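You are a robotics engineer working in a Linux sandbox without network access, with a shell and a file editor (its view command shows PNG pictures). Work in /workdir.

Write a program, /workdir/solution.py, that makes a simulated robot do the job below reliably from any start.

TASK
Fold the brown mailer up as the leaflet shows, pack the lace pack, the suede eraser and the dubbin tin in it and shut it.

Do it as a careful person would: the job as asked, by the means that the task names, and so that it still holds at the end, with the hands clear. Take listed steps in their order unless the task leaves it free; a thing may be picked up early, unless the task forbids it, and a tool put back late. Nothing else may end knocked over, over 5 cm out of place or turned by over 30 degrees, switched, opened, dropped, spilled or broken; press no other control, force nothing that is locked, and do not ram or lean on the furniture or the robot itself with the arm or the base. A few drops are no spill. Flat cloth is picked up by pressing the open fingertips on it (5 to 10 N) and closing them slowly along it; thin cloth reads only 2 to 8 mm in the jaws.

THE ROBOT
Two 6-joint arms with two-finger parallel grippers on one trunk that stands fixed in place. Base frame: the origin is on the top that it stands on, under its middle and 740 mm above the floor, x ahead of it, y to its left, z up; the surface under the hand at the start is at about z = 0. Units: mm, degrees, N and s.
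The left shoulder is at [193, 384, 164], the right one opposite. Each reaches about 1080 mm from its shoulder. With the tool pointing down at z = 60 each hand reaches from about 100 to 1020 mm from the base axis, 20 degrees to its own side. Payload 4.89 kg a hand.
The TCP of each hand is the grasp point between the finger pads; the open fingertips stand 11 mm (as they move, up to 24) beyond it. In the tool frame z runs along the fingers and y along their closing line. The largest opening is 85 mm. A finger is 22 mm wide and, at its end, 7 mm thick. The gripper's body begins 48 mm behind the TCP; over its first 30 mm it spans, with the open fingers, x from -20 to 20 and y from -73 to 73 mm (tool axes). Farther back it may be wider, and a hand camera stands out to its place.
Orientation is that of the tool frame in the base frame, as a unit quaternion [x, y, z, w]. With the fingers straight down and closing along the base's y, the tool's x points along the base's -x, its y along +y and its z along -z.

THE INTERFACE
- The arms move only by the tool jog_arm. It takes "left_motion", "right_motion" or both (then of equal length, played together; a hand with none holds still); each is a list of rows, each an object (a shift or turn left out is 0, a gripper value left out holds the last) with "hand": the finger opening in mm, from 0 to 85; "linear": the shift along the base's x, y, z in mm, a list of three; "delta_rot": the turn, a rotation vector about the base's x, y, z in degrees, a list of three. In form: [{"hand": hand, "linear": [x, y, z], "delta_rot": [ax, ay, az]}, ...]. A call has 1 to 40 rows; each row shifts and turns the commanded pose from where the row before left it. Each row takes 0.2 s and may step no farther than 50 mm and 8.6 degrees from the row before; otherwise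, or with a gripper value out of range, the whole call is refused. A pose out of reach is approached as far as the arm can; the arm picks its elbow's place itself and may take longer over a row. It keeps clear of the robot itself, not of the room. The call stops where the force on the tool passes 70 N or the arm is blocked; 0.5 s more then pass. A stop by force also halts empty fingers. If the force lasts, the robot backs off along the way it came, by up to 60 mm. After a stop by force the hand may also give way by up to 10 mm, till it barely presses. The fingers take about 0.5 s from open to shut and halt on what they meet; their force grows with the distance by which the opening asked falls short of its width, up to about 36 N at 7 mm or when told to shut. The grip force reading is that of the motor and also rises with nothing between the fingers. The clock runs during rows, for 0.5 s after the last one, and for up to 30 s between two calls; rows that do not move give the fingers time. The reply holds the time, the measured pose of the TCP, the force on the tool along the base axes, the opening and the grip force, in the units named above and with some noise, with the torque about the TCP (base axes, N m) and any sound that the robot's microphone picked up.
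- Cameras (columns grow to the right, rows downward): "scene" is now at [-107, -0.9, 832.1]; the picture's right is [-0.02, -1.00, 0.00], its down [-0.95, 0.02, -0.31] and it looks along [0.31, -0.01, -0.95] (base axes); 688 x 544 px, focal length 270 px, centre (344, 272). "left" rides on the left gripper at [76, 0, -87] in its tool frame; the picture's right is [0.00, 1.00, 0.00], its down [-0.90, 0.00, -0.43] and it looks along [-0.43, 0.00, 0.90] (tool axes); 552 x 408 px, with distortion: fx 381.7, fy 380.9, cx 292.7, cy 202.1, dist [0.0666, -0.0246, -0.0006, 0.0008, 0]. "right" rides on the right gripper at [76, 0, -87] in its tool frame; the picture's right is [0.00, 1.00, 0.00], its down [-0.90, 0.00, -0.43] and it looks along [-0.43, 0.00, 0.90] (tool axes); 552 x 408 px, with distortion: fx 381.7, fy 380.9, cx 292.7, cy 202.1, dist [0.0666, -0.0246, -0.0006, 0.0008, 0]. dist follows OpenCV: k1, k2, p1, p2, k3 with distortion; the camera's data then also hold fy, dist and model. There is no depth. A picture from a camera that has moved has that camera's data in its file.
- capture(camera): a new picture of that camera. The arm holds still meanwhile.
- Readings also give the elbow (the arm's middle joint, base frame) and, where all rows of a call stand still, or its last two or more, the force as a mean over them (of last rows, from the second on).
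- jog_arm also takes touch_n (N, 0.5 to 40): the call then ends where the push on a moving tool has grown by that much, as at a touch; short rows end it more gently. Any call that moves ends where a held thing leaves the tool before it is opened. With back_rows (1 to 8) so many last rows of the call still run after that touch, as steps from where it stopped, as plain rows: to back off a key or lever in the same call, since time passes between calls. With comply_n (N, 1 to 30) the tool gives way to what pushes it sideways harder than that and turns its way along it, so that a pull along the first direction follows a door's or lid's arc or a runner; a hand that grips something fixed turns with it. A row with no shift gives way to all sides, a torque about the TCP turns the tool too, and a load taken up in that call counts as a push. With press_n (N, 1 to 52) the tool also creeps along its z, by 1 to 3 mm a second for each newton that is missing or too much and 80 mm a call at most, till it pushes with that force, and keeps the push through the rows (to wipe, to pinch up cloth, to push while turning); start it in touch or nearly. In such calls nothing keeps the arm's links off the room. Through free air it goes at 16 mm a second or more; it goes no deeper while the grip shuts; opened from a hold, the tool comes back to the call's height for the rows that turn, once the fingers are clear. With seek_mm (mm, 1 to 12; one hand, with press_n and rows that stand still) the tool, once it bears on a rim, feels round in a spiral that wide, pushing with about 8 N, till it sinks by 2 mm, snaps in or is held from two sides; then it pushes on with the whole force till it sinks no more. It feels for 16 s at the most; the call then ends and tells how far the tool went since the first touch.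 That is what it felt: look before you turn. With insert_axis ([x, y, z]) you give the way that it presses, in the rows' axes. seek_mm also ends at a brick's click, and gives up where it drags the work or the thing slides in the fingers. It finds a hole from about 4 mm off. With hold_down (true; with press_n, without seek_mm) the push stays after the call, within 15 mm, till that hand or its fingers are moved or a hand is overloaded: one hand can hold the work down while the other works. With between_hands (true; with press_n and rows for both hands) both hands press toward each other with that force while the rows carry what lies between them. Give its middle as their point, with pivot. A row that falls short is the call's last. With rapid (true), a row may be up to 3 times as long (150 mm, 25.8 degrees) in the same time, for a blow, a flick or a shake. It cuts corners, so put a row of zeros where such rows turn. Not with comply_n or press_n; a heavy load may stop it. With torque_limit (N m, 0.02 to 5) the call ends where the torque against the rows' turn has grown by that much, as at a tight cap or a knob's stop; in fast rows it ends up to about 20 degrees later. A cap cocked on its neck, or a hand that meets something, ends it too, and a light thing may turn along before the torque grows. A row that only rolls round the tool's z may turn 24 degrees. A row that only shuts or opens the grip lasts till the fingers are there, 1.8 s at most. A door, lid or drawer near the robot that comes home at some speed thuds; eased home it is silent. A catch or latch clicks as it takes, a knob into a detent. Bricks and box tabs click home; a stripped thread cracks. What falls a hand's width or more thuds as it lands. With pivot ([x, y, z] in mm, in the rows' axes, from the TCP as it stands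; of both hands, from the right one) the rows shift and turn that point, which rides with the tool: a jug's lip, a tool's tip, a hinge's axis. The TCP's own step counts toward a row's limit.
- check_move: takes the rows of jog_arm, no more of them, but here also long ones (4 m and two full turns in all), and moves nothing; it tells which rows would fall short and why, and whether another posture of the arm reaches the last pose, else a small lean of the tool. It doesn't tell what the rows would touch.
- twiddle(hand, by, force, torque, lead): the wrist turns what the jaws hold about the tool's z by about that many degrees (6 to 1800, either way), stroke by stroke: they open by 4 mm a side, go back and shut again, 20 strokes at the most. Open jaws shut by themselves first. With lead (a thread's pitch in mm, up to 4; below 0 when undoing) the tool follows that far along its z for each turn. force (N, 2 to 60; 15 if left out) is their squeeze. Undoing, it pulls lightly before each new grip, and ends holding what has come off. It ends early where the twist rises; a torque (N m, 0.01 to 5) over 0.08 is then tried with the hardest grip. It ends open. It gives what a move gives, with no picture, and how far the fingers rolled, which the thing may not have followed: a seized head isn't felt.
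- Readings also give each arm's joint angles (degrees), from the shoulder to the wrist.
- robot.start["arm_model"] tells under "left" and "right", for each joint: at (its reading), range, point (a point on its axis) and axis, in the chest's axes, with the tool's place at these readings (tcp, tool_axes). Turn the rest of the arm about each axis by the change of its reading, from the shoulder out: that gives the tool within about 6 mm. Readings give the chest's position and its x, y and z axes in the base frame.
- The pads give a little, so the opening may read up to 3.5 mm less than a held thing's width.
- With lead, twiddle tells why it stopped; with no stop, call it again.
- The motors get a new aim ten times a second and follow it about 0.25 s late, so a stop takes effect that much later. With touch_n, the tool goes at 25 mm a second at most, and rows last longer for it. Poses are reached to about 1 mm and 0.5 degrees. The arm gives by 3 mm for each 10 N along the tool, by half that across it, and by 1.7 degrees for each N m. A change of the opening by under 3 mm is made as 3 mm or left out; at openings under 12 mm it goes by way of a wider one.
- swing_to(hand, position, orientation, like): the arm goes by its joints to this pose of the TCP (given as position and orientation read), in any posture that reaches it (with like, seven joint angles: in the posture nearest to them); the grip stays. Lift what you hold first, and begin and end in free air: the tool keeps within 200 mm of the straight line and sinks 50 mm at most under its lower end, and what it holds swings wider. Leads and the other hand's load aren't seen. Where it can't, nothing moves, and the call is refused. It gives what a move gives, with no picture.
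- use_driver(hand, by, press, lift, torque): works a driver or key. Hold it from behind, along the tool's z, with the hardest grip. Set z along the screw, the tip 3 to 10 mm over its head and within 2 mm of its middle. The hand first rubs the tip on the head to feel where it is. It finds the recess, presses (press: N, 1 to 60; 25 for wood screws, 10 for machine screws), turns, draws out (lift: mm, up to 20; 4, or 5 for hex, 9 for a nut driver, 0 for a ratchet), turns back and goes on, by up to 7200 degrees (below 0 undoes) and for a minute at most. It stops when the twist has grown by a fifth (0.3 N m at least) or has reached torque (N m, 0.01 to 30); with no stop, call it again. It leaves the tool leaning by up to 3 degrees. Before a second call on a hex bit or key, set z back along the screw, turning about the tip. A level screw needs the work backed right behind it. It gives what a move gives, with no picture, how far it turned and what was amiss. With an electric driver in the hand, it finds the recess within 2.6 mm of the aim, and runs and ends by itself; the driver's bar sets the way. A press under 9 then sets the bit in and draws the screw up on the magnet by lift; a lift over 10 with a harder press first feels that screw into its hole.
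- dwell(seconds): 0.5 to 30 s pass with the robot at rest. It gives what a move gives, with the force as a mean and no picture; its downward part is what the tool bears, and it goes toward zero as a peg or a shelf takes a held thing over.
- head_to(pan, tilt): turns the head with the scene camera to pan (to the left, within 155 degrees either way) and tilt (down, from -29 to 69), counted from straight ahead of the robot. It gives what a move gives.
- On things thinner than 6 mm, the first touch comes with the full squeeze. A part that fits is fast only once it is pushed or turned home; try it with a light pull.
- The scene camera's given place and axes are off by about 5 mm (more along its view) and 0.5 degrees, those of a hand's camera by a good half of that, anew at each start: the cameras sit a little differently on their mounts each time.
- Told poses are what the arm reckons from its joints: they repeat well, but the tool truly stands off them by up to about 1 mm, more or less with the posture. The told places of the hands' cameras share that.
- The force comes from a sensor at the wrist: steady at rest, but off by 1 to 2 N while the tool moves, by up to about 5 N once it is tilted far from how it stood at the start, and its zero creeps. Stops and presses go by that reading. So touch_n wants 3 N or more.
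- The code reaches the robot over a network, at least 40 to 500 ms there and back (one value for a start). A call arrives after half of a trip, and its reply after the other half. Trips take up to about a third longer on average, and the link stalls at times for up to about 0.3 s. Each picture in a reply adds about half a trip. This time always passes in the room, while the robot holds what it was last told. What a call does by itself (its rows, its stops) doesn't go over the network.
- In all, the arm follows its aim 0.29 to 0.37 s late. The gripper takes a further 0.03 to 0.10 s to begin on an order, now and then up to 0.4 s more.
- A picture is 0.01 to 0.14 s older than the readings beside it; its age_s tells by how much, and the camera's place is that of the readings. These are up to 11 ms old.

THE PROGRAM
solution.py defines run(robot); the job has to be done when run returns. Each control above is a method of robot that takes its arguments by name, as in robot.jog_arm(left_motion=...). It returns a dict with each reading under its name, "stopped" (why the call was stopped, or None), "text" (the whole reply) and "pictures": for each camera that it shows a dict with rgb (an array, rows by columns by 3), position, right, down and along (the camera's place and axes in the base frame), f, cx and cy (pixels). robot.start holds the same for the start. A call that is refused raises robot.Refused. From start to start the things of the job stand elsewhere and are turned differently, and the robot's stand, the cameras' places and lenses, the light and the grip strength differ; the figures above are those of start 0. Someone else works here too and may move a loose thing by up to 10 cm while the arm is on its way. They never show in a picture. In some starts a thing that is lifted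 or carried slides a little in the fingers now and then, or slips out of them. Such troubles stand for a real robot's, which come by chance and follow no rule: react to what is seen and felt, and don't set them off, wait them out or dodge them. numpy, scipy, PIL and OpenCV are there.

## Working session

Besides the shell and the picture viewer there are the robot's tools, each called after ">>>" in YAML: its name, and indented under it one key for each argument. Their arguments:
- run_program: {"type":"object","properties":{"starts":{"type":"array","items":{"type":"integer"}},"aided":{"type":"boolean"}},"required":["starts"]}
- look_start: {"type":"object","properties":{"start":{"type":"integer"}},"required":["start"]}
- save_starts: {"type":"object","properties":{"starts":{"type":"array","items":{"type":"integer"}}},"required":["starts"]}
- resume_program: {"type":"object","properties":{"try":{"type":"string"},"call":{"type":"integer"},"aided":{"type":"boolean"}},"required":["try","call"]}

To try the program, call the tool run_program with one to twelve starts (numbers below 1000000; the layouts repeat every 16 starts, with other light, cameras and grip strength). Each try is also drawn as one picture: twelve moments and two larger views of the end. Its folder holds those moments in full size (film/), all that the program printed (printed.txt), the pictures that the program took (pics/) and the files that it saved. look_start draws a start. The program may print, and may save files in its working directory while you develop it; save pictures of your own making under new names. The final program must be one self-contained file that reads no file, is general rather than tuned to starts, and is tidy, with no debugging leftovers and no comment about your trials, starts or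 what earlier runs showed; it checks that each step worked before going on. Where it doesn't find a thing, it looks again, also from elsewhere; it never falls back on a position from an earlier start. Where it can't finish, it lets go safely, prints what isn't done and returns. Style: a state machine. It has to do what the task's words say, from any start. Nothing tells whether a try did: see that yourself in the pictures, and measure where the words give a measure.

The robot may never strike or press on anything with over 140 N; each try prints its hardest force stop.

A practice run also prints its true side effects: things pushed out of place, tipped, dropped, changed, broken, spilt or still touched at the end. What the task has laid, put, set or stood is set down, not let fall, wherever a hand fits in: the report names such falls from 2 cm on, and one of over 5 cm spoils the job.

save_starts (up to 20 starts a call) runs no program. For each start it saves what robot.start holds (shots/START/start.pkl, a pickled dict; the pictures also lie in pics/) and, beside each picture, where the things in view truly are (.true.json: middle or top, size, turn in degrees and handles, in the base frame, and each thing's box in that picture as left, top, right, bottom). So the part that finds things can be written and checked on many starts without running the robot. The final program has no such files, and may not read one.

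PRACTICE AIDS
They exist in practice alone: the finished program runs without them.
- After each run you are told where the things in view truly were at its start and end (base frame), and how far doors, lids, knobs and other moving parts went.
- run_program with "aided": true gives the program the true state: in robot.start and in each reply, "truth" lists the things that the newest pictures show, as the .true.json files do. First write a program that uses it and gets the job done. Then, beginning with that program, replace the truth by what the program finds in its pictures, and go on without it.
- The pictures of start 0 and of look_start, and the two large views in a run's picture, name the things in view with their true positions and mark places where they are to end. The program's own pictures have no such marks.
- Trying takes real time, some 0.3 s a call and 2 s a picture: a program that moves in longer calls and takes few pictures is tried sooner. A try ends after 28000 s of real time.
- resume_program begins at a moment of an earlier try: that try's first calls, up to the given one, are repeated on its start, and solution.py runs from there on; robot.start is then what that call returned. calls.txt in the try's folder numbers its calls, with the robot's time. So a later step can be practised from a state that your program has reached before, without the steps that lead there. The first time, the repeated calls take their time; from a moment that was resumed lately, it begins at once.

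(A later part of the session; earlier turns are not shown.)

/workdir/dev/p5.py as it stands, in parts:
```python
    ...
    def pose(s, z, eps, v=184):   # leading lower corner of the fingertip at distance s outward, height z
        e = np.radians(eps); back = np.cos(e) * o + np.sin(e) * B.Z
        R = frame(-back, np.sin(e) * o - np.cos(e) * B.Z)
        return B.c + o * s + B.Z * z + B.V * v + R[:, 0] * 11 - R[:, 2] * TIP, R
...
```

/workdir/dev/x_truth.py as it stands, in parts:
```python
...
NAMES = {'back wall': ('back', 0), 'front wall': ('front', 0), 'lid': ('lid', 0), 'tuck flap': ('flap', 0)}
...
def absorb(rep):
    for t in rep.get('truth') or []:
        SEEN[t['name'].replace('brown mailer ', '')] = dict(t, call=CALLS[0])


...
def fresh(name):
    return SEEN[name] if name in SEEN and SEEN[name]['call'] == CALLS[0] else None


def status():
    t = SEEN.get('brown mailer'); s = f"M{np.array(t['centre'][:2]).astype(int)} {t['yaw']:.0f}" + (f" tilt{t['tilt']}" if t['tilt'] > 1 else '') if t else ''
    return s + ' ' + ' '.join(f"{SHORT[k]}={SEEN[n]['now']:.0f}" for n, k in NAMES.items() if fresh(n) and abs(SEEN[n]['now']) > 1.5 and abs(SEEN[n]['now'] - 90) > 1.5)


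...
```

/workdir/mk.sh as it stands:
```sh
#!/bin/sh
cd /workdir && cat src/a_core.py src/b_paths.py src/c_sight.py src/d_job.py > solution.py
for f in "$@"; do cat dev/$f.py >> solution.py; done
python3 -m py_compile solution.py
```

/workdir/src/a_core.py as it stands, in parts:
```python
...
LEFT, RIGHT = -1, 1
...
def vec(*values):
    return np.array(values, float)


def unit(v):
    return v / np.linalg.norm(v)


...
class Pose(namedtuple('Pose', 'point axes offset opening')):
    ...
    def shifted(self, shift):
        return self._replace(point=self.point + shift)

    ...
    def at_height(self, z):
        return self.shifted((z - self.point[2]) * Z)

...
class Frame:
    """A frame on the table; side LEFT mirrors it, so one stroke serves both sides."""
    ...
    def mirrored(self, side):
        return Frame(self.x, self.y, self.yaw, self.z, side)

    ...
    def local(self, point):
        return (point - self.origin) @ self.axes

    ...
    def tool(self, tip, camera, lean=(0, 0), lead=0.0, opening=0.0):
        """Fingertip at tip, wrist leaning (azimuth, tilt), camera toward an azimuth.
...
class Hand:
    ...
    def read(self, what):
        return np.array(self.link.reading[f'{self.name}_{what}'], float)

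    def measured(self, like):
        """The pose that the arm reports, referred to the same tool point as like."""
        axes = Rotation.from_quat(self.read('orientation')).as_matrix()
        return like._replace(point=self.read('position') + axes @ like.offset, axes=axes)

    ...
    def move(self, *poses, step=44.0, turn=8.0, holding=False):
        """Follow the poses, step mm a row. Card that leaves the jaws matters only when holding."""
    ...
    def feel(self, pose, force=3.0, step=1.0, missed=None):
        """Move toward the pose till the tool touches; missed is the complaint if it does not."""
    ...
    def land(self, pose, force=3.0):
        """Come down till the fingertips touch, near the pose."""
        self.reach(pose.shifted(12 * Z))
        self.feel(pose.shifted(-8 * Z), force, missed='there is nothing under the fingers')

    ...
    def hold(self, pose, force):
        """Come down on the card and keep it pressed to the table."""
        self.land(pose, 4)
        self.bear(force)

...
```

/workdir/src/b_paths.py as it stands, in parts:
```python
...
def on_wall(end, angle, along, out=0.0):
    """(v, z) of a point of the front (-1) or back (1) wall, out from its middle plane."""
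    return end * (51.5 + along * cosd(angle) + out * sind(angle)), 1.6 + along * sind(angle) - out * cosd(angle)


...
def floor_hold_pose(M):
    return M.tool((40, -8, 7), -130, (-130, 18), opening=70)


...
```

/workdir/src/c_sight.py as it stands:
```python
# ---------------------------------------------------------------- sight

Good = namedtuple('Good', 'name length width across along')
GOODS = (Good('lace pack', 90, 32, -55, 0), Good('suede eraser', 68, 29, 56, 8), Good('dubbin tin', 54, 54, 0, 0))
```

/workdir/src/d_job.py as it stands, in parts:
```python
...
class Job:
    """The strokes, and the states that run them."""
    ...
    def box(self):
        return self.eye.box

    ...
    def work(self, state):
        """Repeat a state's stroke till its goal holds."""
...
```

```bash
cd /workdir; cat src/d_job.py; cat dev/x_truth.py
```

```text
# ---------------------------------------------------------------- the job

State = namedtuple('State', 'aim stroke reached tries')


class Job:
    """The strokes, and the states that run them."""

    def __init__(self, robot):
        self.link = Link(robot)
        self.left, self.right = Hand(self.link, LEFT), Hand(self.link, RIGHT)
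        self.hands = {LEFT: self.left, RIGHT: self.right}
        self.eye = Eye(self.right)
        self.locked, self.packed, self.lid_down = set(), set(), False
        self.attempt = 0

    @property
    def box(self):
        return self.eye.box

    def folded(self, crease, least, side=0):
        return self.eye.folds[crease, side] >= least

    def states(self):
        def ears(side):
            return State('fold the ears in', lambda: self.fold_ears(side),
                         lambda: self.folded('back ear', 45, side) and self.folded('front ear', 78, side), 3)

        def roll(side):
            return State('start an outer wall', lambda: self.roll(side), lambda: self.folded('outer', 14, side), 3)

        def lock(side):
            return State('lock an inner wall', lambda: self.fold_side(side), lambda: side in self.locked, 4)

        def pack(good):
            return State(f'pack the {good.name}', lambda: self.pack(good), lambda: good in self.packed, 5)

        def wing(side):
            return State('fold a wing', lambda: self.fold_wing(side), lambda: self.folded('wing', 83, side), 3)

        return [
            State('find the mailer', self.survey, lambda: self.box is not None, 3),
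            State('raise the lid', self.raise_lid, lambda: self.folded('back', 22), 4),
            State('make room round the mailer', self.shift, lambda: self.box.near(FLAT_PLACE, 10, 5), 9),
            State('fold the back wall', self.crease_back, lambda: self.folded('back', 70), 3),
            State('move the mailer out', self.carry, lambda: self.box.near(FRONT_PLACE, 18, 6), 3),
            State('raise the front wall', self.raise_front, lambda: self.folded('front', 14), 4),
            State('fold the front wall', self.crease_front, lambda: self.folded('front', 74), 3),
            ears(RIGHT), ears(LEFT), roll(LEFT), lock(LEFT), roll(RIGHT), lock(RIGHT),
            State('set the box ready', self.set_ready, lambda: self.box.near(BOX_PLACE, 12, 4), 3),
            *map(pack, GOODS),
            wing(LEFT), wing(RIGHT),
            State('fold the tuck flap', self.crease_flap, lambda: self.folded('flap', 35), 3),
            State('shut the lid', self.shut, lambda: self.lid_down, 3),
        ]

    def work(self, state):
        """Repeat a state's stroke till its goal holds."""
        trouble = 'it does not stay so'
        for self.attempt in range(state.tries):
            if state.reached():
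                return
            try:
                state.stroke()
            except Failed as failure:
                trouble = str(failure)
                print(f'{state.aim}: {trouble}')
            self.clear()
            self.eye.look()
        if not state.reached():
            raise Failed(trouble)

    def clear(self):
        """Take both hands off the mailer."""
        self.right.withdraw()
        if np.linalg.norm(self.left.aim.point - LEFT_ASIDE.point) > 5:
            self.left.park()

    # -- holding and moving the mailer

    def take_front(self, side, goal=None, **grip):
        """Pinch the front wall with that side's hand and slide the mailer to the goal."""
        hand = self.hands[side]
        self.hands[-side].park()
        hand.pinch(front_pinch_pose(self.box.mirrored(side), **grip), 44)
        if goal:
            self.slide(side, goal, **grip)

    def slide(self, side, goal, **grip):
        hand, there = self.hands[side], front_pinch_pose(goal.mirrored(side), **grip)
        hand.fly(hand.aim.shifted(2 * Z), there.shifted(2 * Z), there, step=10, turn=3, holding=True)
        self.eye.box = goal

    def take_flap(self, goal, lift, **grip):
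        """Pinch the tuck flap, stand it upright and bring the mailer to the goal by it."""
        angle = self.eye.folds['back', 0]
        self.right.pinch(flap_pinch_pose(self.box, angle, **grip), 85, 60)
        upright = [flap_pinch_pose(self.box, a, **grip).shifted(2 * Z) for a in np.linspace(angle, 90, 8)]
        there = flap_pinch_pose(goal, 90, **grip)
        self.right.move(*upright, upright[-1].shifted(lift * Z), there.shifted((2 + lift) * Z),
                        step=8, turn=3, holding=True)
        self.eye.box = goal
        self.right.feel(there.shifted(-8 * Z))

    def shift(self):
        if self.box.near(FLAT_PLACE, 10):
            self.turn(FLAT_PLACE.yaw)
        else:
            self.drag(FLAT_PLACE)

    def drag(self, goal):
        """Draw the blank along with a fingertip, which slips by a fifth of the way."""
        self.right.land(self.box.tool((20, -10, 3.2), 0, (-120, 20)))
        down = self.right.aim.shifted(-2 * Z)
        self.right.move(down, down, down.shifted(1.25 * (goal.origin - self.box.origin)), step=5)
        self.eye.box = Frame(goal.x, goal.y, self.box.yaw)

    def turn(self, yaw):
        """Pin the floor with one finger and push the lid round it with the other."""
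        B, side = self.box, LEFT if yaw < self.box.yaw else RIGHT
        pusher, pin = self.hands[side], self.hands[-side]
        v, z = on_wall(1, self.eye.folds['back', 0], 190)

        def spot(heading, gap=0):
            return Frame(B.x, B.y, heading, side=side).tool((72.5 + gap, v, z - 14), 0, (0, 14), lead=-11)

        pusher.park()
        pin.hold(B.mirrored(-side).tool((0, 0, 3.2), 0), 4)
        pusher.reach(spot(B.yaw, 25))
        beyond = yaw + 2.5 * side
        pusher.move(*[spot(heading) for heading in np.linspace(B.yaw, beyond, 12)], spot(beyond, 25), step=6)
        pusher.park()
        self.eye.box = Frame(B.x, B.y, yaw)

    def carry(self):
        self.take_flap(FRONT_PLACE, 6)

    def set_ready(self):
        self.take_front(LEFT, BOX_PLACE)

    # -- folding

    def survey(self):
        self.right.withdraw()
        self.eye.survey()

    def raise_lid(self):
        """Lift the back wall, the lid and the flap as one, by friction on the flap's side edge."""
        M, angle = self.box.mirrored(LEFT), self.eye.folds['back', 0]
        self.right.hold(floor_hold_pose(self.box), 50)
        v, z = on_wall(1, angle, 196.5)
        start = M.local(self.left.catch_edge(M.tool((85, v, z - 8), 0, lead=-11), M.way(-1, 0, 0), 7).point)

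        def arc(a):
            way = vec(*on_wall(1, a, 193.5, 1.3)) - on_wall(1, angle, 193.5, 1.3)
            tip = start + vec(np.interp(a, [50, 100], [0, 1.5]), *way)
            return M.tool(tip, 0, (0, np.interp(a, [15, 60], [0, 14])), lead=-11)

        self.eye.expect(('back', 0), 34)
        self.left.move(*map(arc, np.arange(angle, 105, 2)), *map(arc, np.arange(102, 49, -2)))
        self.left.move(self.left.aim.shifted(M.way(30, 0, 0)), step=5)
        self.left.fly(self.left.aim.shifted(M.way(60, 0, 60)))
        self.left.park()

    def crease_back(self):
        """Push the back wall far over, so that it springs back to upright."""
        B, hand, angle = self.box, self.right, self.eye.folds['back', 0]
        hand.park()
        self.left.hold(panel_hold_pose(B.mirrored(LEFT)), 45)
        hand.reach(chain_hook_pose(B, angle).shifted(B.way(0, 18, 0)))
        self.eye.expect(('back', 0), 82)
        hand.move(*[chain_hook_pose(B, a) for a in np.linspace(angle, 72, 8)], step=12)
        hand.move(*[back_push_pose(B, a) for a in np.arange(76, 145, 4)], step=10)
        self.press(hand, 28 + 4 * self.attempt)
        hand.move(*[back_push_pose(B, a) for a in np.arange(140, 99, -4)], step=8)
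        behind = back_push_pose(B, 100)
        hand.move(behind.shifted(B.way(0, 35, 0)), behind.shifted(B.way(0, 70, 30)), step=8)
        hand.fly(hand.aim.shifted(B.way(0, 20, 0)).raised())

    def press(self, hand, force):
        hand.bear(force)
        hand.bear(force)
        hand.move(hand.aim.shifted(10 * Z), step=10)

    def raise_front(self):
        """Lift the front wall by friction on its edge."""
        B, angle = self.box, self.eye.folds['front', 0]
        self.right.hold(B.tool((35, -18, 3.2), 0, (0, 10), lead=11), 45)
        v, z = on_wall(-1, angle, 75.5)
        start = self.left.catch_edge(B.tool((-35, v - 11, z - 8), -90, lead=-11), B.way(0, 1, 0), 12)

        def arc(a):
            way = vec(*on_wall(-1, a, 75.5, 1.6)) - on_wall(-1, angle, 75.5, 1.6)
            return start.shifted(B.way(0, *way) + B.way(0, -3, -10) * np.interp(a, [20, 45], [0, 1]))

        self.eye.expect(('front', 0), 25)
        self.left.move(*map(arc, np.arange(angle, 61, 2)), step=4)
        self.left.move(self.left.aim.shifted(B.way(0, -45, -25)), step=5)
        self.left.park()

    def crease_front(self):
        """Push the front wall far over, so that it springs back to upright."""
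        B, hand, angle = self.box, self.right, self.eye.folds['front', 0]
        hand.park()
        self.left.hold(panel_hold_pose(B.mirrored(LEFT)), 45)
        hand.reach(front_hook_pose(B, angle).shifted(B.way(0, -12, 0)))
        self.eye.expect(('front', 0), 86)
        hand.move(*[front_hook_pose(B, a) for a in np.arange(angle, 75, 4)], step=6)
        hand.move(*[front_push_pose(B, a) for a in np.linspace(90, 144, 13)], step=7)
        self.press(hand, 31 + 3 * self.attempt)
        hand.move(*[front_push_pose(B, a) for a in np.linspace(140, 90, 12)], front_hook_pose(B, 70), step=8)
        hand.fly(hand.aim.raised())

    def fold_ears(self, side):
        self.take_front(-side, EAR_PLACES[side])
        hand, M = self.hands[side], self.box.mirrored(side)
        if not self.folded('back ear', 45, side):
            start = back_ear_pose(M, -22, 38).shifted(M.way(0, 9, 0))
            hand.reach(start.shifted(M.way(70, 0, 50)), start)
            self.eye.expect(('back ear', side), 66)
            hand.move(*[back_ear_pose(M, a) for a in between([-20, 135, 40], 20)], step=10)
            hand.fly(hand.aim.shifted(M.way(50, -10, 40)))
        if not self.folded('front ear', 78, side):
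            hand.reach(front_ear_pose(M, -45))
            self.eye.expect(('front ear', side), 88)
            hand.move(*[front_ear_pose(M, a) for a in between([-45, 90, 168, 75], 13)], step=8)
        hand.park()
        if side == RIGHT:
            self.slide(LEFT, EAR_PLACES[LEFT])

    def roll(self, side):
        """Tip the mailer onto a side wall, so that the table starts its crease."""
        self.take_front(-side, SIDE_PLACES[side])
        hand, M = self.hands[-side], self.box.mirrored(side)
        home, crease, axis = hand.aim, M.point(88, 0, 1.6), np.cross(Z, M.way(1, 0, 0))
        self.eye.expect(('outer', side), 25)
        hand.fly(*[home.turned(crease, axis, a).shifted(min(a / 5, 1.5) * Z) for a in between([0, 60, 0], 20)],
                 holding=True)

    def fold_side(self, side):
        """Roll the side wall up and over the ears, squeeze its tab into the slot and press it home."""
        if side == LEFT:
            self.take_flap(self.box, 0, u=35, lean=8)
        else:
            self.take_front(LEFT)
        hand, M, clicks = self.hands[side], self.box.mirrored(side), self.link.clicks
        begun = self.folded('inner', 30, side)
        path = [side_pose(M, *knot) for knot in (SIDE_REGRIP if begun else SIDE_RAISE) + SIDE_ROLL]
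        hand.reach(path[0])
        for crease in ('outer', 'top', 'inner'):
            self.eye.expect((crease, side), 90)
        hand.move(*path[1:], step=7, turn=4)
        for opening, z in SIDE_SQUEEZE:
            hand.aim = hand.aim.opened(opening)
            hand.move(*[side_pose(M, 89.5 - (max(opening + 1, 9.5) + opening) / 2, z, 0, opening)] * 4, step=3)
        hand.grip(22)
        top = M.tool((85, -12, 80), -90)
        hand.move(hand.aim.at_height(100), top.at_height(100), step=20)
        if hand.feel(top.shifted(-8 * Z)):
            hand.bear(15)
        hand.park()
        if self.link.clicks == clicks:
            raise Failed('the tab did not click')
        self.locked.add(side)

    def fold_wing(self, side):
        self.take_front(-side, u=38, lean=8)
        hand, M = self.hands[side], self.box.mirrored(side)
        hand.reach(wing_pose(M, -25))
        self.eye.expect(('wing', side), 90)
        hand.move(*[wing_pose(M, a) for a in between([-25, 80, 185, 70], 14)], step=10)
        hand.park()

    def crease_flap(self):
        self.take_front(LEFT, u=38, lean=8)
        B, hand = self.box, self.right
        hand.pinch(crease_pose(B, *FLAP_CREASE[0]), 70)
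        self.eye.expect(('flap', 0), 47)
        hand.move(*[crease_pose(B, *knot) for knot in between(FLAP_CREASE, 8) + between([FLAP_CREASE[-1], (5, 45)], 16)],
                  step=8, turn=4, holding=True)
        hand.park()
        self.left.grip(25)
        self.left.move(self.left.aim.shifted(B.way(0, -3, 45)), step=20)
        self.left.move(self.left.aim.shifted(B.way(0, -40, 10)))

    def shut(self):
        """Gather flap and lid between the jaws, swing them into the box and push the lid home."""
        B, hand = self.box, self.right
        hand.park()
        self.left.hold(side_hold_pose(B.mirrored(LEFT)), 22)
        hand.reach(gather_pose(B, *FLAP_GATHER[0]))
        for crease in ('lid', 'flap'):
            self.eye.expect((crease, 0), 90)
        hand.move(*[gather_pose(B, *knot) for knot in between(FLAP_GATHER, 6)], step=6, turn=4)
        hand.move(*[lid_pose(B, *knot) for knot in between(LID_PUSH, 6)], step=6, turn=4)
        hand.bear(10)
        hand.park()
        self.left.park()
        hand.land(B.tool((0, -35, 80), 0))
        print('lid z', hand.aim.point[2])
        self.lid_down = hand.aim.point[2] < 80.5

    # -- packing

    def pack(self, good):
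        self.left.reach(LEFT_ASIDE)
        B, hand = self.box, self.right
        self.pick(good)
        frame = Frame(B.x, B.y, B.yaw - 90)
        across = np.clip(good.across, -8, 8)
        inside = carry_pose(frame, -good.along, across, 8, good.width).opened(hand.aim.opening)
        beside = inside.shifted(B.way(-150, -60, 0))
        hand.fly(beside.at_height(50), beside.at_height(112), inside.at_height(112), step=25, holding=True)
        self.eye.check_held(good)
        hand.move(inside.at_height(30), step=12, holding=True)
        hand.feel(inside.at_height(-4), 4)
        if good is GOODS[0]:
            hand.move(hand.aim.shifted(B.way(0, 0, 1)), hand.aim.shifted(B.way(0, 6, 1)), step=3)
        along = B.local(hand.aim.point)[1]
        hand.grip(good.width + 7)
        hand.move(hand.aim.at_height(40), step=12)
        if good.across:
            M = B.mirrored(np.sign(good.across))
            def finger(u):
                return M.tool((u, along, 14), -90, (np.degrees(np.arctan2(-14, -0.45 * u)), np.hypot(14, 0.45 * u)))
            start, end = abs(across) - good.width / 2 - 17, abs(good.across) - good.width / 2 - 7
            hand.move(finger(0).at_height(40), finger(start).at_height(40), finger(start), step=12)
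            hand.move(*map(finger, np.linspace(start, end, 12)), finger(0), step=5)
        hand.fly(hand.aim.shifted(B.way(0, -15, 0)).at_height(120), hand.aim.shifted(B.way(0, -25, 0)).raised())
        self.packed.add(good)

    def pick(self, good):
        hand = self.right
        place = self.eye.find(good)
        opening = good.width + 14
        pose = carry_pose(place, 0, 0, 0, opening)
        hand.fly(pose.at_height(38))
        hand.feel(pose.at_height(-2), 4, missed='there is nothing under the fingers')
        floor = hand.aim.point[2]
        hand.move(carry_pose(place, 0, 0, floor + 2, good.width).opened(opening))
        width = hand.grip(good.width - 6)
        print('floor', floor, 'width', width)
        if abs(width - good.width) > 5:
            raise Failed(f'the {good.name} is not between the jaws')
        hand.move(hand.aim.at_height(50), step=12, holding=True)


def run(robot):
    job = Job(robot)
    states = job.states()
    while states:
        try:
            job.work(states[0])
        except Failed as failure:
            print(f'Could not {states[0].aim}: {failure}.')
            print('Not done: ' + ', '.join(state.aim for state in states) + '.')
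            break
        states.pop(0)
    try:
        job.clear()
        job.right.park()
    except Failed as failure:
        print(f'Could not clear the hands: {failure}.')


# ================================================================ DEV
import pickle, collections
np.set_printoptions(precision=1, suppress=True)
NAMES = {'back wall': ('back', 0), 'front wall': ('front', 0), 'lid': ('lid', 0), 'tuck flap': ('flap', 0)}
for _s, _n in ((LEFT, 'left'), (RIGHT, 'right')):
    for _a, _b in (('back ear', 'back ear'), ('front ear', 'front ear'), ('outer wall', 'outer'), ('wall top', 'top'), ('inner wall', 'inner'), ('lid wing', 'wing')):
        NAMES[f'{_n} {_a}'] = (_b, _s)
SHORT = {k: ''.join(w[0] for w in n.split()).upper() for n, k in NAMES.items()}
LOOKS = []; SEEN = {}; CALLS = [0]; TAG = ['']


def absorb(rep):
    for t in rep.get('truth') or []:
        SEEN[t['name'].replace('brown mailer ', '')] = dict(t, call=CALLS[0])


_call = Link.call
def call(self, control, **kw):
    s = _call(self, control, **kw); CALLS[0] += 1; absorb(self.reading)
    if 'heard' in self.reading['text']: print(f'  [{CALLS[0]}]', [l for l in self.reading['text'].splitlines() if 'heard' in l])
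    if s and 'as much as' not in s: print(f'  [{CALLS[0]}] stop:', s[:90])
    return s
Link.call = call


def snap(hand, kind, **more):
    rep = hand.link.robot.capture(camera=hand.name); CALLS[0] += 1; absorb(rep)
    pic = dict(rep['pictures'][hand.name]); rec = dict(pic, rgb=cv2.imencode('.png', pic['rgb'])[1])
    LOOKS.append(dict(pic=rec, kind=kind, tag=TAG[0], call=CALLS[0], seen=dict(SEEN), tcp=hand.read('position'), quat=hand.read('orientation'), opening=hand.read('opening'), **more))
    pickle.dump(LOOKS, open('looks.pkl', 'wb'))
    return pic


def fresh(name):
    return SEEN[name] if name in SEEN and SEEN[name]['call'] == CALLS[0] else None


def status():
    t = SEEN.get('brown mailer'); s = f"M{np.array(t['centre'][:2]).astype(int)} {t['yaw']:.0f}" + (f" tilt{t['tilt']}" if t['tilt'] > 1 else '') if t else ''
    return s + ' ' + ' '.join(f"{SHORT[k]}={SEEN[n]['now']:.0f}" for n, k in NAMES.items() if fresh(n) and abs(SEEN[n]['now']) > 1.5 and abs(SEEN[n]['now'] - 90) > 1.5)


class Eye:
    def __init__(s, hand):
        s.hand, s.box, s.folds = hand, None, collections.defaultdict(float)

    def expect(s, crease, angle): s.folds[crease] = angle

    def take(s, kind):
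        snap(s.hand, kind, guess=s.box and (s.box.x, s.box.y, s.box.yaw), folds=dict(s.folds))
        t = SEEN['brown mailer']; s.box = Frame(t['centre'][0], t['centre'][1], t['yaw'])
        for n, k in NAMES.items():
            if fresh(n): s.folds[k] = SEEN[n]['now']

    def survey(s):
        s.hand.reach(view_pose(vec(200, -85, 470), vec(200, -85, 0), X)); s.take('survey')
        for u in (-1, 0, 1):
            c = s.box.point(0, 50, 0); c[0] = max(c[0], 200)
            s.hand.fly(view_pose(c + 450 * Z, c, s.box.way(u, 0 if u else 1, 0) + s.box.way(0, .1, 0))); s.take('calib')

    def look(s):
        B = s.box; eye = B.point(0, -20, 420); eye[0] = max(eye[0], 190)
        s.hand.reach(view_pose(eye, B.point(0, 25, 0), B.way(0, 1, 0))); s.take('look')
        print(f"[{CALLS[0]}] {s.hand.link.reading['time_s']:.0f}s {TAG[0]}:", status())

    def find(s, good):
        s.hand.reach(view_pose(vec(150, 90, 300), vec(130, 260, 0), Y)); snap(s.hand, 'tray', good=good.name)
        for z in (120, 60):
            t = SEEN[good.name]; yaw = (t['yaw'] + 180) % 180 - 180 if good.length > good.width else -90
            place = Frame(t['centre'][0], t['centre'][1], yaw)
            s.hand.fly(place.tool((0, 0, z), 0, opening=85)); snap(s.hand, 'hover', good=good.name)
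        t = SEEN[good.name]; yaw = (t['yaw'] + 180) % 180 - 180 if good.length > good.width else -90
        print('  ', good.name, t['centre'], t['yaw'])
        return Frame(t['centre'][0], t['centre'][1], yaw)

    def check_held(s, good):
        snap(s.hand, 'held', good=good.name); t = SEEN[good.name]
        print('   held', s.box.local(np.array(t['centre'])), t['yaw'] - s.box.yaw, t.get('tilt'), s.hand.read('opening'))


_work = Job.work
def work(self, state):
    TAG[0] = state.aim; _work(self, state)
    if state.aim.startswith('pack'): print('   in box', [(g.name[:4], self.box.local(np.array(SEEN[g.name]['centre'])), SEEN[g.name]['yaw'] - self.box.yaw) for g in GOODS if g in self.packed])
Job.work = work
```

```bash
cd /workdir; cat runs/045_start14/printed.txt | head -40; head -30 runs/045_start14/calls.txt | cut -c1-200; cat dev/chk.py dev/geo.py dev/tools.py dev/show.py; ls runs | tail -5; ls runs/045_start14
```

```text
[13] 24s find the mailer: M[ 147 -128] -128 
  [36] stop: stopped in row 3 (right hand): the held thing left the tool; the commanded pose is now the
[39] 95s raise the lid: M[ 149 -127] -129 tilt16 BW=17
  [58] stop: stopped in row 3 (right hand): the held thing left the tool; the commanded pose is now the
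[61] 156s raise the lid: M[ 150 -125] -129 tilt21 BW=21
  [82] stop: stopped in row 3 (right hand): the held thing left the tool; the commanded pose is now the
[85] 220s raise the lid: M[ 150 -121] -130 tilt21 BW=25
[93] 242s make room round the mailer: M[ 192 -115] -132 BW=25 TF=-12
[100] 261s make room round the mailer: M[ 206 -114] -133 BW=26 TF=-12
[115] 309s make room round the mailer: M[ 213 -106] -86 tilt9 BW=27
[136] 368s fold the back wall: M[ 212 -100] -86 BW=83 TF=-12 LBE=-14 RBE=-14
[145] 392s move the mailer out: M[295 -75] -72 BW=85 TF=-10 LBE=-14 RBE=-14
[169] 455s raise the front wall: M[299 -75] -74 BW=84 FW=25 TF=-10 LBE=-14 RBE=-14
[189] 504s fold the front wall: M[301 -70] -74 BW=83 FW=88 TF=-10 LBE=-14 LFE=-21 RBE=-14 RFE=-21
[210] 567s fold the ears in: M[295 -75] -93 BW=81 FW=88 TF=-10 LBE=-14 LFE=-21 RBE=62 RFE=85
[228] 623s fold the ears in: M[296 -73] -93 BW=77 FW=88 TF=-10 LBE=64 LFE=86 RBE=62 RFE=85
[237] 651s start an outer wall: M[296 -75] -93 BW=71 FW=88 TF=-10 LBE=64 LFE=86 RBE=62 RFE=85
lock an inner wall: the tab did not click
[264] 723s lock an inner wall: M[304 -74] -93 BW=85 FW=88 TF=-9 LBE=62 LFE=86 RBE=62 RFE=85
lock an inner wall: the tab did not click
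[289] 787s lock an inner wall: M[311 -74] -93 BW=85 FW=87 TF=-9 LBE=61 LFE=86 RBE=62 RFE=85
lock an inner wall: the tab did not click
[314] 850s lock an inner wall: M[318 -74] -93 BW=85 FW=86 TF=-9 LBE=61 LFE=86 RBE=62 RFE=85
lock an inner wall: the tab did not click
[341] 918s lock an inner wall: M[325 -76] -94 BW=85 FW=86 TF=-9 LBE=60 LFE=84 RBE=62 RFE=85
Could not lock an inner wall: the tab did not click.
Not done: lock an inner wall, start an outer wall, lock an inner wall, set the box ready, pack the lace pack, pack the suede eraser, pack the dubbin tin, fold a wing, fold a wing, fold the tuck flap, shut the lid.
1 2.9 s jog_arm
2 3.2 s capture
3 5.5 s jog_arm
4 5.8 s capture
5 9.2 s jog_arm
6 9.6 s capture
7 13.0 s jog_arm
8 13.3 s capture
9 15.1 s jog_arm
10 16.5 s jog_arm
11 20.7 s jog_arm
12 24.3 s jog_arm
13 24.7 s capture
14 29.1 s jog_arm
15 33.1 s jog_arm
16 36.0 s jog_arm
17 40.7 s jog_arm
18 44.6 s jog_arm
19 45.8 s jog_arm
20 50.7 s jog_arm
21 52.3 s jog_arm
22 53.7 s jog_arm
23 54.9 s jog_arm
24 56.1 s jog_arm
25 57.3 s jog_arm
26 58.5 s jog_arm
27 59.7 s jog_arm
28 68.7 s jog_arm
29 77.7 s jog_arm
30 79.9 s jog_arm
import sys; sys.path.insert(0,'/workdir/dev')
exec(open('/workdir/src/a_core.py').read())
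exec(open('/workdir/src/b_paths.py').read())
import geo,kin
np.set_printoptions(precision=1,suppress=True)
def check(tag,hand,B,pose,ang,other=None,n=2,**kw):
    """pose in base frame; B an unmirrored frame"""
    p,R=pose.tcp,pose.axes
    r=geo.armcheck(hand,p,R,pose.opening)
    if r is None: print(tag,'no ik'); return
    c=geo.clear(B.local(p),B.axes.T@R,pose.opening,ang,**kw)[:n]
    o=''
    if other is not None:
        r2=kin.arm('left' if hand=='right' else 'right',other.tcp,other.axes,other.opening)
        o=kin.pairs(r['caps'],r2[1])
    print(f"{tag} {hand[0]} el{r['q'][2]:.0f} q6 {r['q'][4]:.0f} q7 {r['q'][5]:.0f} self{r['self']} post{r['post'][0]} leaf{r['leaf']} low{r['low']}",c,o)
def ev(hand,poses,others=None):
    o=[]; oh='left' if hand=='right' else 'right'
    for k,p in enumerate(poses):
        r=geo.armcheck(hand,p.tcp,p.axes,p.opening)
        d=999
        if r and others is not None:
            q=others; r2=kin.arm(oh,q.tcp,q.axes,q.opening); d=kin.pairs(r['caps'],r2[1])[0] if r2 else -99
        o.append((r['q'][2],r['self'][0],r['leaf'],r['post'][0],d) if r else (999,-99,-99,-99,-99))
    o=np.array(o); return f"el{o[:,0].max():.0f} s{o[:,1].min():.0f} lf{o[:,2].min():.0f} p{o[:,3].min():.0f}"+(f" o{o[:,4].min():.0f}" if others is not None else '')
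import numpy as np
from scipy.spatial.transform import Rotation as Rot
import kin
A=lambda *v: np.array(v,float)
EAR=[(0,3),(43,3),(47,7),(47,61),(24,74.5),(0,74.5)]
WING=[(0,3),(20,7),(37,16),(52,29),(65.5,45),(65.5,70),(0,96)]
FLAP=[(0,-72.5),(46,-72.5),(58,-69),(65.5,-61),(68.5,-50),(68.5,50),(65.5,61),(58,69),(46,72.5),(0,72.5)]
def rect(l,w,w2=None): w2=w2 or w; return [(0,-w),(l,-w2),(l,w2),(0,w)]
def panels(a):
    """name -> (origin, e1 (away from hinge), e2 (along hinge), n (inner face), polygon)"""
    g=lambda k: np.radians(a.get(k,0.)); P={}
    def add(name,o,d,e,n,poly):
        t=g(name); d,n=np.cos(t)*d+np.sin(t)*n,np.cos(t)*n-np.sin(t)*d
        P[name]=(o,d,e,n,np.array(poly,float)); return o,d,e,n
    U,V,Z=np.eye(3); c=1.6*Z
    add('floor',c-88*U,U,V,Z,rect(176,51.5))
    for w,s in (('B',1),('F',-1)):
        o,d,e,n=add(w,c+s*51.5*V,s*V,U,Z,rect(75.5,85))
        for q,t in (('L',-1),('R',1)): add(q+w+'E',o+t*85*U,t*U,d,n,EAR)
        if w=='B':
            o,d,e,n=add('lid',o+75.5*d,d,U,n,rect(99.5,77.5))
            for q,t in (('L',-1),('R',1)): add(q+'W',o+t*77.5*U,t*U,d,n,WING)
            add('flap',o+99.5*d,d,U,n,FLAP)
    for q,t in (('L',-1),('R',1)):
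        o,d,e,n=add(q+'O',c+t*88*U,t*U,V,Z,rect(76,53.5))
        o,d,e,n=add(q+'T',o+76*d,d,V,n,rect(6.5,49))
        add(q+'I',o+6.5*d,d,V,n,rect(74,49,46.5))
    return P
def pdist(pan,X):
    o,d,e,n,poly=pan; r=X-o; q=np.stack([r@d,r@e],-1); h=np.abs(r@n)
    a=poly; b=np.roll(poly,-1,0); ab=b-a
    w=q[:,None]-a[None]; t=np.clip((w*ab).sum(-1)/(ab*ab).sum(-1),0,1)
    D=np.linalg.norm(w-t[...,None]*ab,axis=-1).min(1)
    cr=ab[None,:,0]*w[...,1]-ab[None,:,1]*w[...,0]
    D[(cr>=0).all(1)|(cr<=0).all(1)]=0
    return np.where(D>0,np.hypot(D,np.maximum(h-1.6,0)),h-1.6)
def boxpts(x,y,z,st=6):
    ax=[np.linspace(a,b,max(2,int(np.ceil(abs(b-a)/st))+1)) for a,b in (x,y,z)]
    G=np.stack(np.meshgrid(*ax,indexing='ij'),-1); m=np.ones(G.shape[:3],bool); m[1:-1,1:-1,1:-1]=0
    return G[m]
_c={}
def grip(g):
    g=round(g)
    if g in _c: return _c[g]
    w=g/2; tz=kin.tipz(g); parts={}
    f=[];k=[]
    ky=np.interp(g,[0,40,85],[63,72,75]); kz=np.interp(g,[0,40,85],[-62,-70,-80])
    for s in (1,-1):
        f+=[boxpts((-11,11),(s*w,s*(w+7)),(tz-37,tz),4),boxpts((-9,9),(s*(w+7),s*(w+12.5)),(tz-37,tz-7),5)]
        for t in np.linspace(0,1,7):
            y=(1-t)*(w+25)+t*ky; z=(1-t)*(tz-42)+t*kz
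            k.append(boxpts((-17,17),(s*(y-20),s*y),(z-4,z+2),9))
        k.append(boxpts((-19.5,19.5),(s*w,s*(w+20)),(tz-50,tz-38),7))
    parts['fin']=np.vstack(f); parts['link']=np.vstack(k)
    parts['palm']=boxpts((-20,20),(-45,45),(-100,-48),10)
    t=np.radians(np.arange(0,360,15))
    parts['body']=np.vstack([np.stack([r*np.cos(t),r*np.sin(t),z+0*t],-1) for z,r in [(-80,30),(-90,36)]+[(z,39) for z in range(-100,-285,-12)]])
    parts['cam']=np.vstack([boxpts((72,100),(-22,22),(-115,-80),8),boxpts((38,80),(-12,12),(-125,-108),10)])
    parts['lamp']=boxpts((-56,-38),(-16,16),(-120,-82),7)
    names=np.concatenate([[n]*len(p) for n,p in parts.items()])
    _c[g]=(np.vstack(list(parts.values())),names); return _c[g]
def clear(p,R,g,ang,skip=(),tipskip=(),tipr=14):
    """min clearance of the gripper (pose in the box frame) to each panel"""
    X0,names=grip(g); X=p+X0@R.T; out=[]; tz=kin.tipz(g)
    for n,pan in panels(ang).items():
        if n in skip: continue
        D=pdist(pan,X)
        if n in tipskip: D=np.where(X0[:,2]>tz-tipr,99,D)
        i=D.argmin(); out.append((round(float(D[i]),1),n,str(names[i])))
    m=names!='fin'; i=X[m,2].argmin(); out.append((round(float(X[m,2][i]),1),'table',str(names[m][i])))
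    return sorted(out)
def leaflet(c,yaw):
    a=np.radians(yaw); U=A(np.cos(a),np.sin(a),0); V=A(-np.sin(a),np.cos(a),0); t=np.radians(54)
    d=np.cos(t)*V+np.sin(t)*A(0,0,1); L=265/np.sin(t)
    return (A(c[0],c[1],133)-d*L/2,d,U,np.cross(U,d),np.array(rect(L,210),float))
LAY=[((152,-126),-92,(542,-4),-85),((160,-94),-93,(609,-25),-91),((153,-85),-69,(582,-55),-81),((162,-84),-58,(558,-74),-95),((137,-126),-79,(600,-42),-95),((149,-125),-92,(586,-92),-86),((167,-70),-126,(570,-106),-105),((109,-130),-95,(600,-126),-92),((174,-50),-82,(603,-7),-97),((150,-106),-107,(566,18),-85),((101,-147),-99,(597,-6),-84),((130,-126),-83,(532,-146),-90),((170,-10),-122,(597,-64),-84),((145,-105),-70,(546,-118),-82),((147,-128),-128,(569,-101),-93),((165,-76),-104,(562,-31),-86)]
LEAF=[leaflet(l[2],l[3]) for l in LAY]
def armcheck(hand,p,R,g=0,leaves=LEAF):
    r=kin.arm(hand,p,R,g)
    if r is None: return None
    q,caps=r
    X=np.vstack([p+grip(g)[0][::3]@R.T]); lf=min(pdist(l,X).min() for l in leaves)
    for k,a,b,rad in caps:
        if k in('w1','w2','w3','fa'):
            Y=a+np.linspace(0,1,6)[:,None]*(b-a); lf=min(lf,min(pdist(l,Y).min() for l in leaves)-rad)
    low=min(min(a[2],b[2])-rad for k,a,b,rad in caps if k in('w1','w2','w3','fa'))
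    return dict(q=q.round(),self=kin.selfclear(caps),post=kin.pairs([c for c in caps if c[0] not in('sh','base')],kin.POST),leaf=round(float(lf)),low=round(low),caps=caps)
if __name__=='__main__':
    for k,l in enumerate(LEAF):
        print(k,(l[0]+210*l[2]).round(),(l[0]-210*l[2]).round())
import numpy as np, cv2, json, glob
from PIL import Image
def load(f):
    d=json.load(open(f.replace('.png','.json'))); d['rgb']=np.array(Image.open(f).convert('RGB')); return d
def project(pic,P):
    d=np.asarray(P,float)-np.asarray(pic['position'])
    z=d@np.asarray(pic['along']); x=d@np.asarray(pic['right'])/z; y=d@np.asarray(pic['down'])/z
    if pic.get('dist') is not None:
        k1,k2,p1,p2,k3=pic['dist']; r=x*x+y*y; r=np.minimum(r,1.6); g=1+r*(k1+r*(k2+r*k3))
        x,y=x*g+2*p1*x*y+p2*(r+2*x*x), y*g+p1*(r+2*y*y)+2*p2*x*y
    return np.stack([pic['cx']+pic['f']*x, pic['cy']+pic.get('fy',pic['f'])*y],-1)
def ortho(pic,c,yaw,ur,vr,s,z):
    # u to the right of the picture, v up
    a=np.radians(yaw); U=np.array([np.cos(a),np.sin(a),0]); V=np.array([-np.sin(a),np.cos(a),0])
    u=np.arange(ur[0],ur[1],1/s); v=np.arange(vr[1],vr[0],-1/s)
    P=np.array([c[0],c[1],z])+u[None,:,None]*U+v[:,None,None]*V
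    q=project(pic,P).astype(np.float32)
    return cv2.remap(pic['rgb'],q[...,0],q[...,1],cv2.INTER_CUBIC)
def grid(im,ur,vr,s,st=10):
    im=im.copy(); o=im.copy()
    for u in range(int(np.ceil(ur[0]/st))*st,int(ur[1]),st):
        x=int(round((u-ur[0])*s)); cv2.line(o,(x,0),(x,im.shape[0]),(0,0,255) if u%50 else (255,0,0),1)
    for v in range(int(np.ceil(vr[0]/st))*st,int(vr[1]),st):
        y=int(round((vr[1]-v)*s)); cv2.line(o,(0,y),(im.shape[1],y),(0,0,255) if v%50 else (255,0,0),1)
    im=cv2.addWeighted(im,.8,o,.2,0)
    for u in range(int(np.ceil(ur[0]/50))*50,int(ur[1]),50): cv2.putText(im,str(u),(int((u-ur[0])*s),12),0,.45,(255,0,0))
    for v in range(int(np.ceil(vr[0]/50))*50,int(vr[1]),50): cv2.putText(im,str(v),(0,int((vr[1]-v)*s)),0,.45,(255,0,0))
    return im
import sys,pickle,cv2,numpy as np
def sheet(items,out,cols=4,scale=.6):
    ims=[]
    for im,tag in items:
        im=cv2.resize(np.ascontiguousarray(im),None,fx=scale,fy=scale,interpolation=cv2.INTER_AREA); cv2.putText(im,tag,(3,12),0,.42,(255,0,0)); ims.append(im)
    while len(ims)%cols: ims.append(ims[0]*0)
    cv2.imwrite(out,np.vstack([np.hstack(ims[i:i+cols]) for i in range(0,len(ims),cols)])[...,::-1])
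def looks(run):
    L=pickle.load(open(f'/workdir/runs/{run}/looks.pkl','rb'))
    for l in L: l['pic']['rgb']=cv2.imdecode(l['pic']['rgb'],1); l['run']=run
    return L
if __name__=='__main__':
    L=looks(sys.argv[1]); idx=eval(sys.argv[2]) if len(sys.argv)>2 else range(len(L))
    sheet([(L[i]['pic']['rgb'],f"{i} {L[i]['kind']} {L[i]['tag']}") for i in idx],'/workdir/tmp/m.png',int(sys.argv[3]) if len(sys.argv)>3 else 4,float(sys.argv[4]) if len(sys.argv)>4 else .6)
043_start0
044_start0
045_start0
045_start14
045_start3
calls.txt
film
film.png
looks.pkl
pics
printed.txt
solution.py
```

```bash
cd /workdir; cat > dev/x_resume.py <<'EOF'


# ---- resume hook
def resume(robot, first=None, folds=None, locked=(), packed=()):
    robot.start = robot.dwell(seconds=0.5); absorb(robot.start)
    job = Job(robot)
    for k, v in (folds or {}).items(): job.eye.folds[k] = v
    job.locked |= set(locked); job.packed |= set(packed)
    if 'brown mailer' in SEEN:
        t = SEEN['brown mailer']; job.eye.box = Frame(t['centre'][0], t['centre'][1], t['yaw'])
        for n, k in NAMES.items():
            if fresh(n): job.eye.folds[k] = SEEN[n]['now']
    print('resumed', status())
    return job


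def play(job, first, last=None):
    states = job.states()[first:last]
    for state in states:
        try: job.work(state)
        except Failed as failure:
            print(f'Could not {state.aim}: {failure}.'); return False
    return True


def forces(job, tag=''):
    B = job.box; t = SEEN['brown mailer']
    print(f"  [{CALLS[0]}] {tag} L", B.local(job.left.measured(job.left.aim).point), job.left.read('wrist_force') @ B.axes, 'R', job.right.read('wrist_force') @ B.axes, np.array(t['centre']), t['yaw'], status().split(' ', 3)[-1])
EOF
cat > dev/y1.py <<'EOF'


def run(robot):
    job = resume(robot)
    self = job
    M, angle = self.box.mirrored(LEFT), 0
    self.right.hold(floor_hold_pose(self.box), 50); forces(job, 'held')
    v, z = on_wall(1, angle, 196.5)
    hand = self.left; pose = M.tool((85, v, z - 8), 0, lead=-11); way = M.way(-1, 0, 0); force = 7
    hand.land(pose.at_height(0)); forces(job, 'landed')
    hand.move(hand.aim.shifted(0.35 * Z)); forces(job, 'up')
    hand.feel(hand.aim.shifted(23 * way), step=0.7); forces(job, 'touch')
    idle = hand.read('wrist_force')
    for _ in range(10):
        lack = (force * way + hand.read('wrist_force') - idle) * [1, 1, 0]
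        if np.linalg.norm(lack) < 1: break
        hand.move(hand.aim.shifted(unit(lack) * np.clip(0.4 * np.linalg.norm(lack), 0.5, 2.5)), step=1); forces(job, 'pre')
    start = M.local(hand.aim.point)
    def arc(a):
        way = vec(*on_wall(1, a, 193.5, 1.3)) - on_wall(1, angle, 193.5, 1.3)
        tip = start + vec(np.interp(a, [50, 100], [0, 1.5]), *way)
        return M.tool(tip, 0, (0, np.interp(a, [15, 60], [0, 14])), lead=-11)
    for a in range(0, 100, 10):
        hand.move(*map(arc, np.arange(a + 2, a + 11, 2))); forces(job, f'arc{a+10}')
        if a in (20, 50, 90): robot.capture(camera='scene')
EOF
./mk.sh x_truth x_resume y1
```

```text
(no output)
```

>>> resume_program:
  try: "045_start14"
  call: 13
  aided: true

```text
start 14: the program ran to its end; ended at 88 s after 33 calls; force stops 0; side effects: kit box is still touched; picture: runs/046_start14/film.png
truly, at the start (base frame, mm): brown mailer middle [147.0, -128.0, 2.0], turned -128.0 degrees; lace pack middle [189.0, 243.0, 12.0], turned -92.0 degrees; brown mailer inside top [150.0, -131.0, 3.0], turned -128.0 degrees; suede eraser middle [133.0, 243.0, 12.0], turned -87.0 degrees; dubbin tin middle [65.0, 243.0, 13.0], turned -90.0 degrees; mailer leaflet middle [569.0, -101.0, 133.0], turned -93.0 degrees; orange t-shirt middle [351.0, 300.0, 30.0], its own corners (two of the hem, then the upper outer ends) [[274.0, 321.0, 2.0], [340.0, 271.0, 4.0], [339.0, 214.0, 1.0], [296.0, 389.0, 1.0]], the middle of its top edge [450.0, 275.0, 9.0], 18% lying open; brown mailer left lid wing middle [350.0, -152.0, 2.0], turned to 0.0 degrees (shut 90.0, open 0.0); brown mailer left back ear middle [282.0, -96.0, 2.0], turned to 0.0 degrees (shut 90.0, open 0.0); brown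 mailer left inner wall middle [273.0, 35.0, 2.0], turned to 0.0 degrees (shut 90.0, open 0.0)
truly, at the end (base frame, mm): brown mailer middle [147.0, -127.0, 2.0], turned -129.0 degrees; lace pack middle [189.0, 243.0, 12.0], turned -92.0 degrees; brown mailer inside top [150.0, -129.0, 3.0], turned -129.0 degrees; suede eraser middle [133.0, 243.0, 12.0], turned -87.0 degrees; dubbin tin middle [65.0, 243.0, 13.0], turned -90.0 degrees; brown mailer front wall middle [78.0, -71.0, 2.0], turned to 0.1 degrees (shut 90.0, open 0.0); brown mailer right outer wall middle [68.0, -225.0, 2.0], turned to 0.2 degrees (shut 90.0, open 0.0); brown mailer back wall middle [215.0, -182.0, 12.0], turned to 16.4 degrees (shut 90.0, open 0.0); brown mailer right front ear middle [11.0, -156.0, 2.0], turned to 0.1 degrees (shut 90.0, open 0.0); brown mailer right back ear middle [146.0, -265.0, 12.0], turned to 0.0 degrees (shut 90.0, open 0.0); brown mailer right wall top middle [42.0, -257.0, 2.0], turned to -0.0 degrees (shut 90.0, open 0.0); brown mailer left outer wall middle [226.0, -29.0, 2.0], turned to 0.0 degrees (shut 90.0, open 0.0); brown mailer left front ear middle [146.0, 12.0, 2.0], turned to 0.0 degrees (shut 90.0, open 0.0); brown mailer right inner wall middle [17.0, -288.0, 2.0], turned to -0.0 degrees (shut 90.0, open 0.0); brown mailer lid middle [281.0, -234.0, 36.0], turned to -1.0 degrees (shut 90.0, open 0.0); brown mailer left wall top middle [251.0, 3.0, 2.0], turned to -0.0 degrees (shut 90.0, open 0.0)
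truly, parts that move: brown mailer left lid wing turns from 90 (shut) to 0 (open) degrees: 0 at the start, 0 to 0 on the way, -0 at the end; brown mailer left back ear turns from 90 (shut) to 0 (open) degrees: 0 at the start, 0 to 0 on the way, -0 at the end; brown mailer left inner wall turns from 90 (shut) to 0 (open) degrees: 0 at the start, 0 to 0 on the way, 0 at the end; brown mailer left outer wall turns from 90 (shut) to 0 (open) degrees: -0 at the start, -0 to -0 on the way, 0 at the end; brown mailer left wall top turns from 90 (shut) to 0 (open) degrees: 0 at the start, 0 to 0 on the way, -0 at the end; brown mailer back wall turns from 90 (shut) to 0 (open) degrees: -0 at the start, -0 to 61.4 on the way, 16.4 at the end; brown mailer left front ear turns from 90 (shut) to 0 (open) degrees: -0 at the start, -0 to -0 on the way, 0 at the end; brown mailer front wall turns from 90 (shut) to 0 (open) degrees: -0 at the start, -0 to 0.1 on the way, 0.1 at the end
[ 9.8  9.8 34.6] [ 147. -128.    2.] -128.0 -128 
  [7] landed L [-85.8 247.6  -0.6] [-0.3 -0.4  1. ] R [11.8  8.7 48.9] [ 147. -128.    2.] -128.0 -128 
  [8] up L [-85.7 247.8  -0.5] [-0.4 -0.4  0.7] R [11.1  8.7 48.6] [ 147. -128.    2.] -128.0 -128 
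  [9] touch L [-74.8 247.8  -0.7] [-1.4 -0.2  0.4] R [10.3  8.1 48.6] [ 147. -127.    2.] -128.0 -128 
  [10] pre L [-74.6 247.8  -0.7] [-6.   0.2  0.2] R [10.3  7.4 48.2] [ 147. -127.    2.] -128.0 -128 
  [11] pre L [-73.7 248.1  -0.6] [-7.  -1.4  1.3] R [10.   7.3 48.2] [ 147. -127.    2.] -128.0 -128 
  [12] pre L [-73.3 248.1  -0.6] [-7.3  1.8  0.5] R [10.4  6.3 48.4] [ 147. -127.    2.] -128.0 -128 
  [13] pre L [-73.  248.3  -0.6] [-7.3 -1.8  1.6] R [10.   6.4 47.7] [ 147. -127.    2.] -128.0 -128 
  [14] pre L [-72.8 248.3  -0.6] [-7.6  1.9  0.7] R [ 9.8  5.9 48.2] [ 147. -127.    2.] -128.0 -128 
  [15] pre L [-72.4 248.5  -0.6] [-7.7 -2.   1.4] R [ 9.5  6.  47.6] [ 147. -127.    2.] -128.0 -128 
  [16] pre L [-72.2 248.6  -0.6] [-7.9  2.   1. ] R [ 9.7  5.8 48.2] [ 147. -127.    2.] -128.0 -128 
  [17] pre L [-71.8 248.6  -0.7] [-7.5 -1.9  1.8] R [ 9.5  5.2 48.1] [ 147. -127.    2.] -128.0 -128 
  [18] pre L [-71.6 248.6  -0.7] [-7.6  2.1  0.9] R [ 9.4  5.3 47.8] [ 147. -127.    2.] -128.0 -128 
  [19] pre L [-71.3 248.6  -0.8] [-7.9 -2.1  1.8] R [ 9.6  4.7 47.9] [ 147. -127.    2.] -128.0 -128 
  [20] arc10 L [-70.9 246.3  32.5] [-5.5 -1.1 -0.8] R [ 9.   4.5 47.4] [ 147. -127.    2.] -129.0 -129 BW=7 L=4
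  [21] arc20 L [-70.7 237.9  64.4] [-5.5 -0.3 -0.6] R [ 9.4  4.3 47.3] [ 147. -127.    2.] -129.0 -129 BW=14 L=9
  [22] arc30 L [-70.7 223.8  95. ] [-5.   0.  -1.1] R [ 8.9  3.8 47.5] [ 147. -127.    2.] -129.0 -129 BW=23 L=10
  [23] arc40 L [-70.2 205.1 123.5] [-4.5  1.3 -0.4] R [ 8.9  3.6 46.9] [ 147. -127.    2.] -129.0 -129 BW=32 L=10
  [24] arc50 L [-70.1 180.9 148.3] [-5.9  1.4  0. ] R [ 8.3  3.2 47. ] [ 147. -127.    2.] -129.0 -129 BW=42 L=11
  [25] arc60 L [-70.6 154.  167.3] [-5.8  1.7  0.2] R [ 8.3  3.2 46.8] [ 147. -127.    2.] -129.0 -129 BW=52 L=11
  [26] arc70 L [-70.8 123.7 182.1] [-6.3  1.2  0.5] R [ 8.   1.8 48.1] [ 147. -127.    2.] -129.0 -129 BW=61 L=11
  [27] arc80 L [-69.6  90.1 191. ] [-0.3  0.1 -0.6] R [ 7.6  2.  47.5] [ 147. -127.    2.] -129.0 -129 BW=16
  [28] arc90 L [-69.4  56.7 193.7] [-0.7 -0.2 -0.5] R [ 7.7  1.8 47.7] [ 147. -127.    2.] -129.0 -129 BW=16
  [29] arc100 L [-70.2  22.9 191.3] [-0.7  0.4 -0.6] R [ 8.   2.1 47.8] [ 147. -127.    2.] -129.0 -129 BW=16
```

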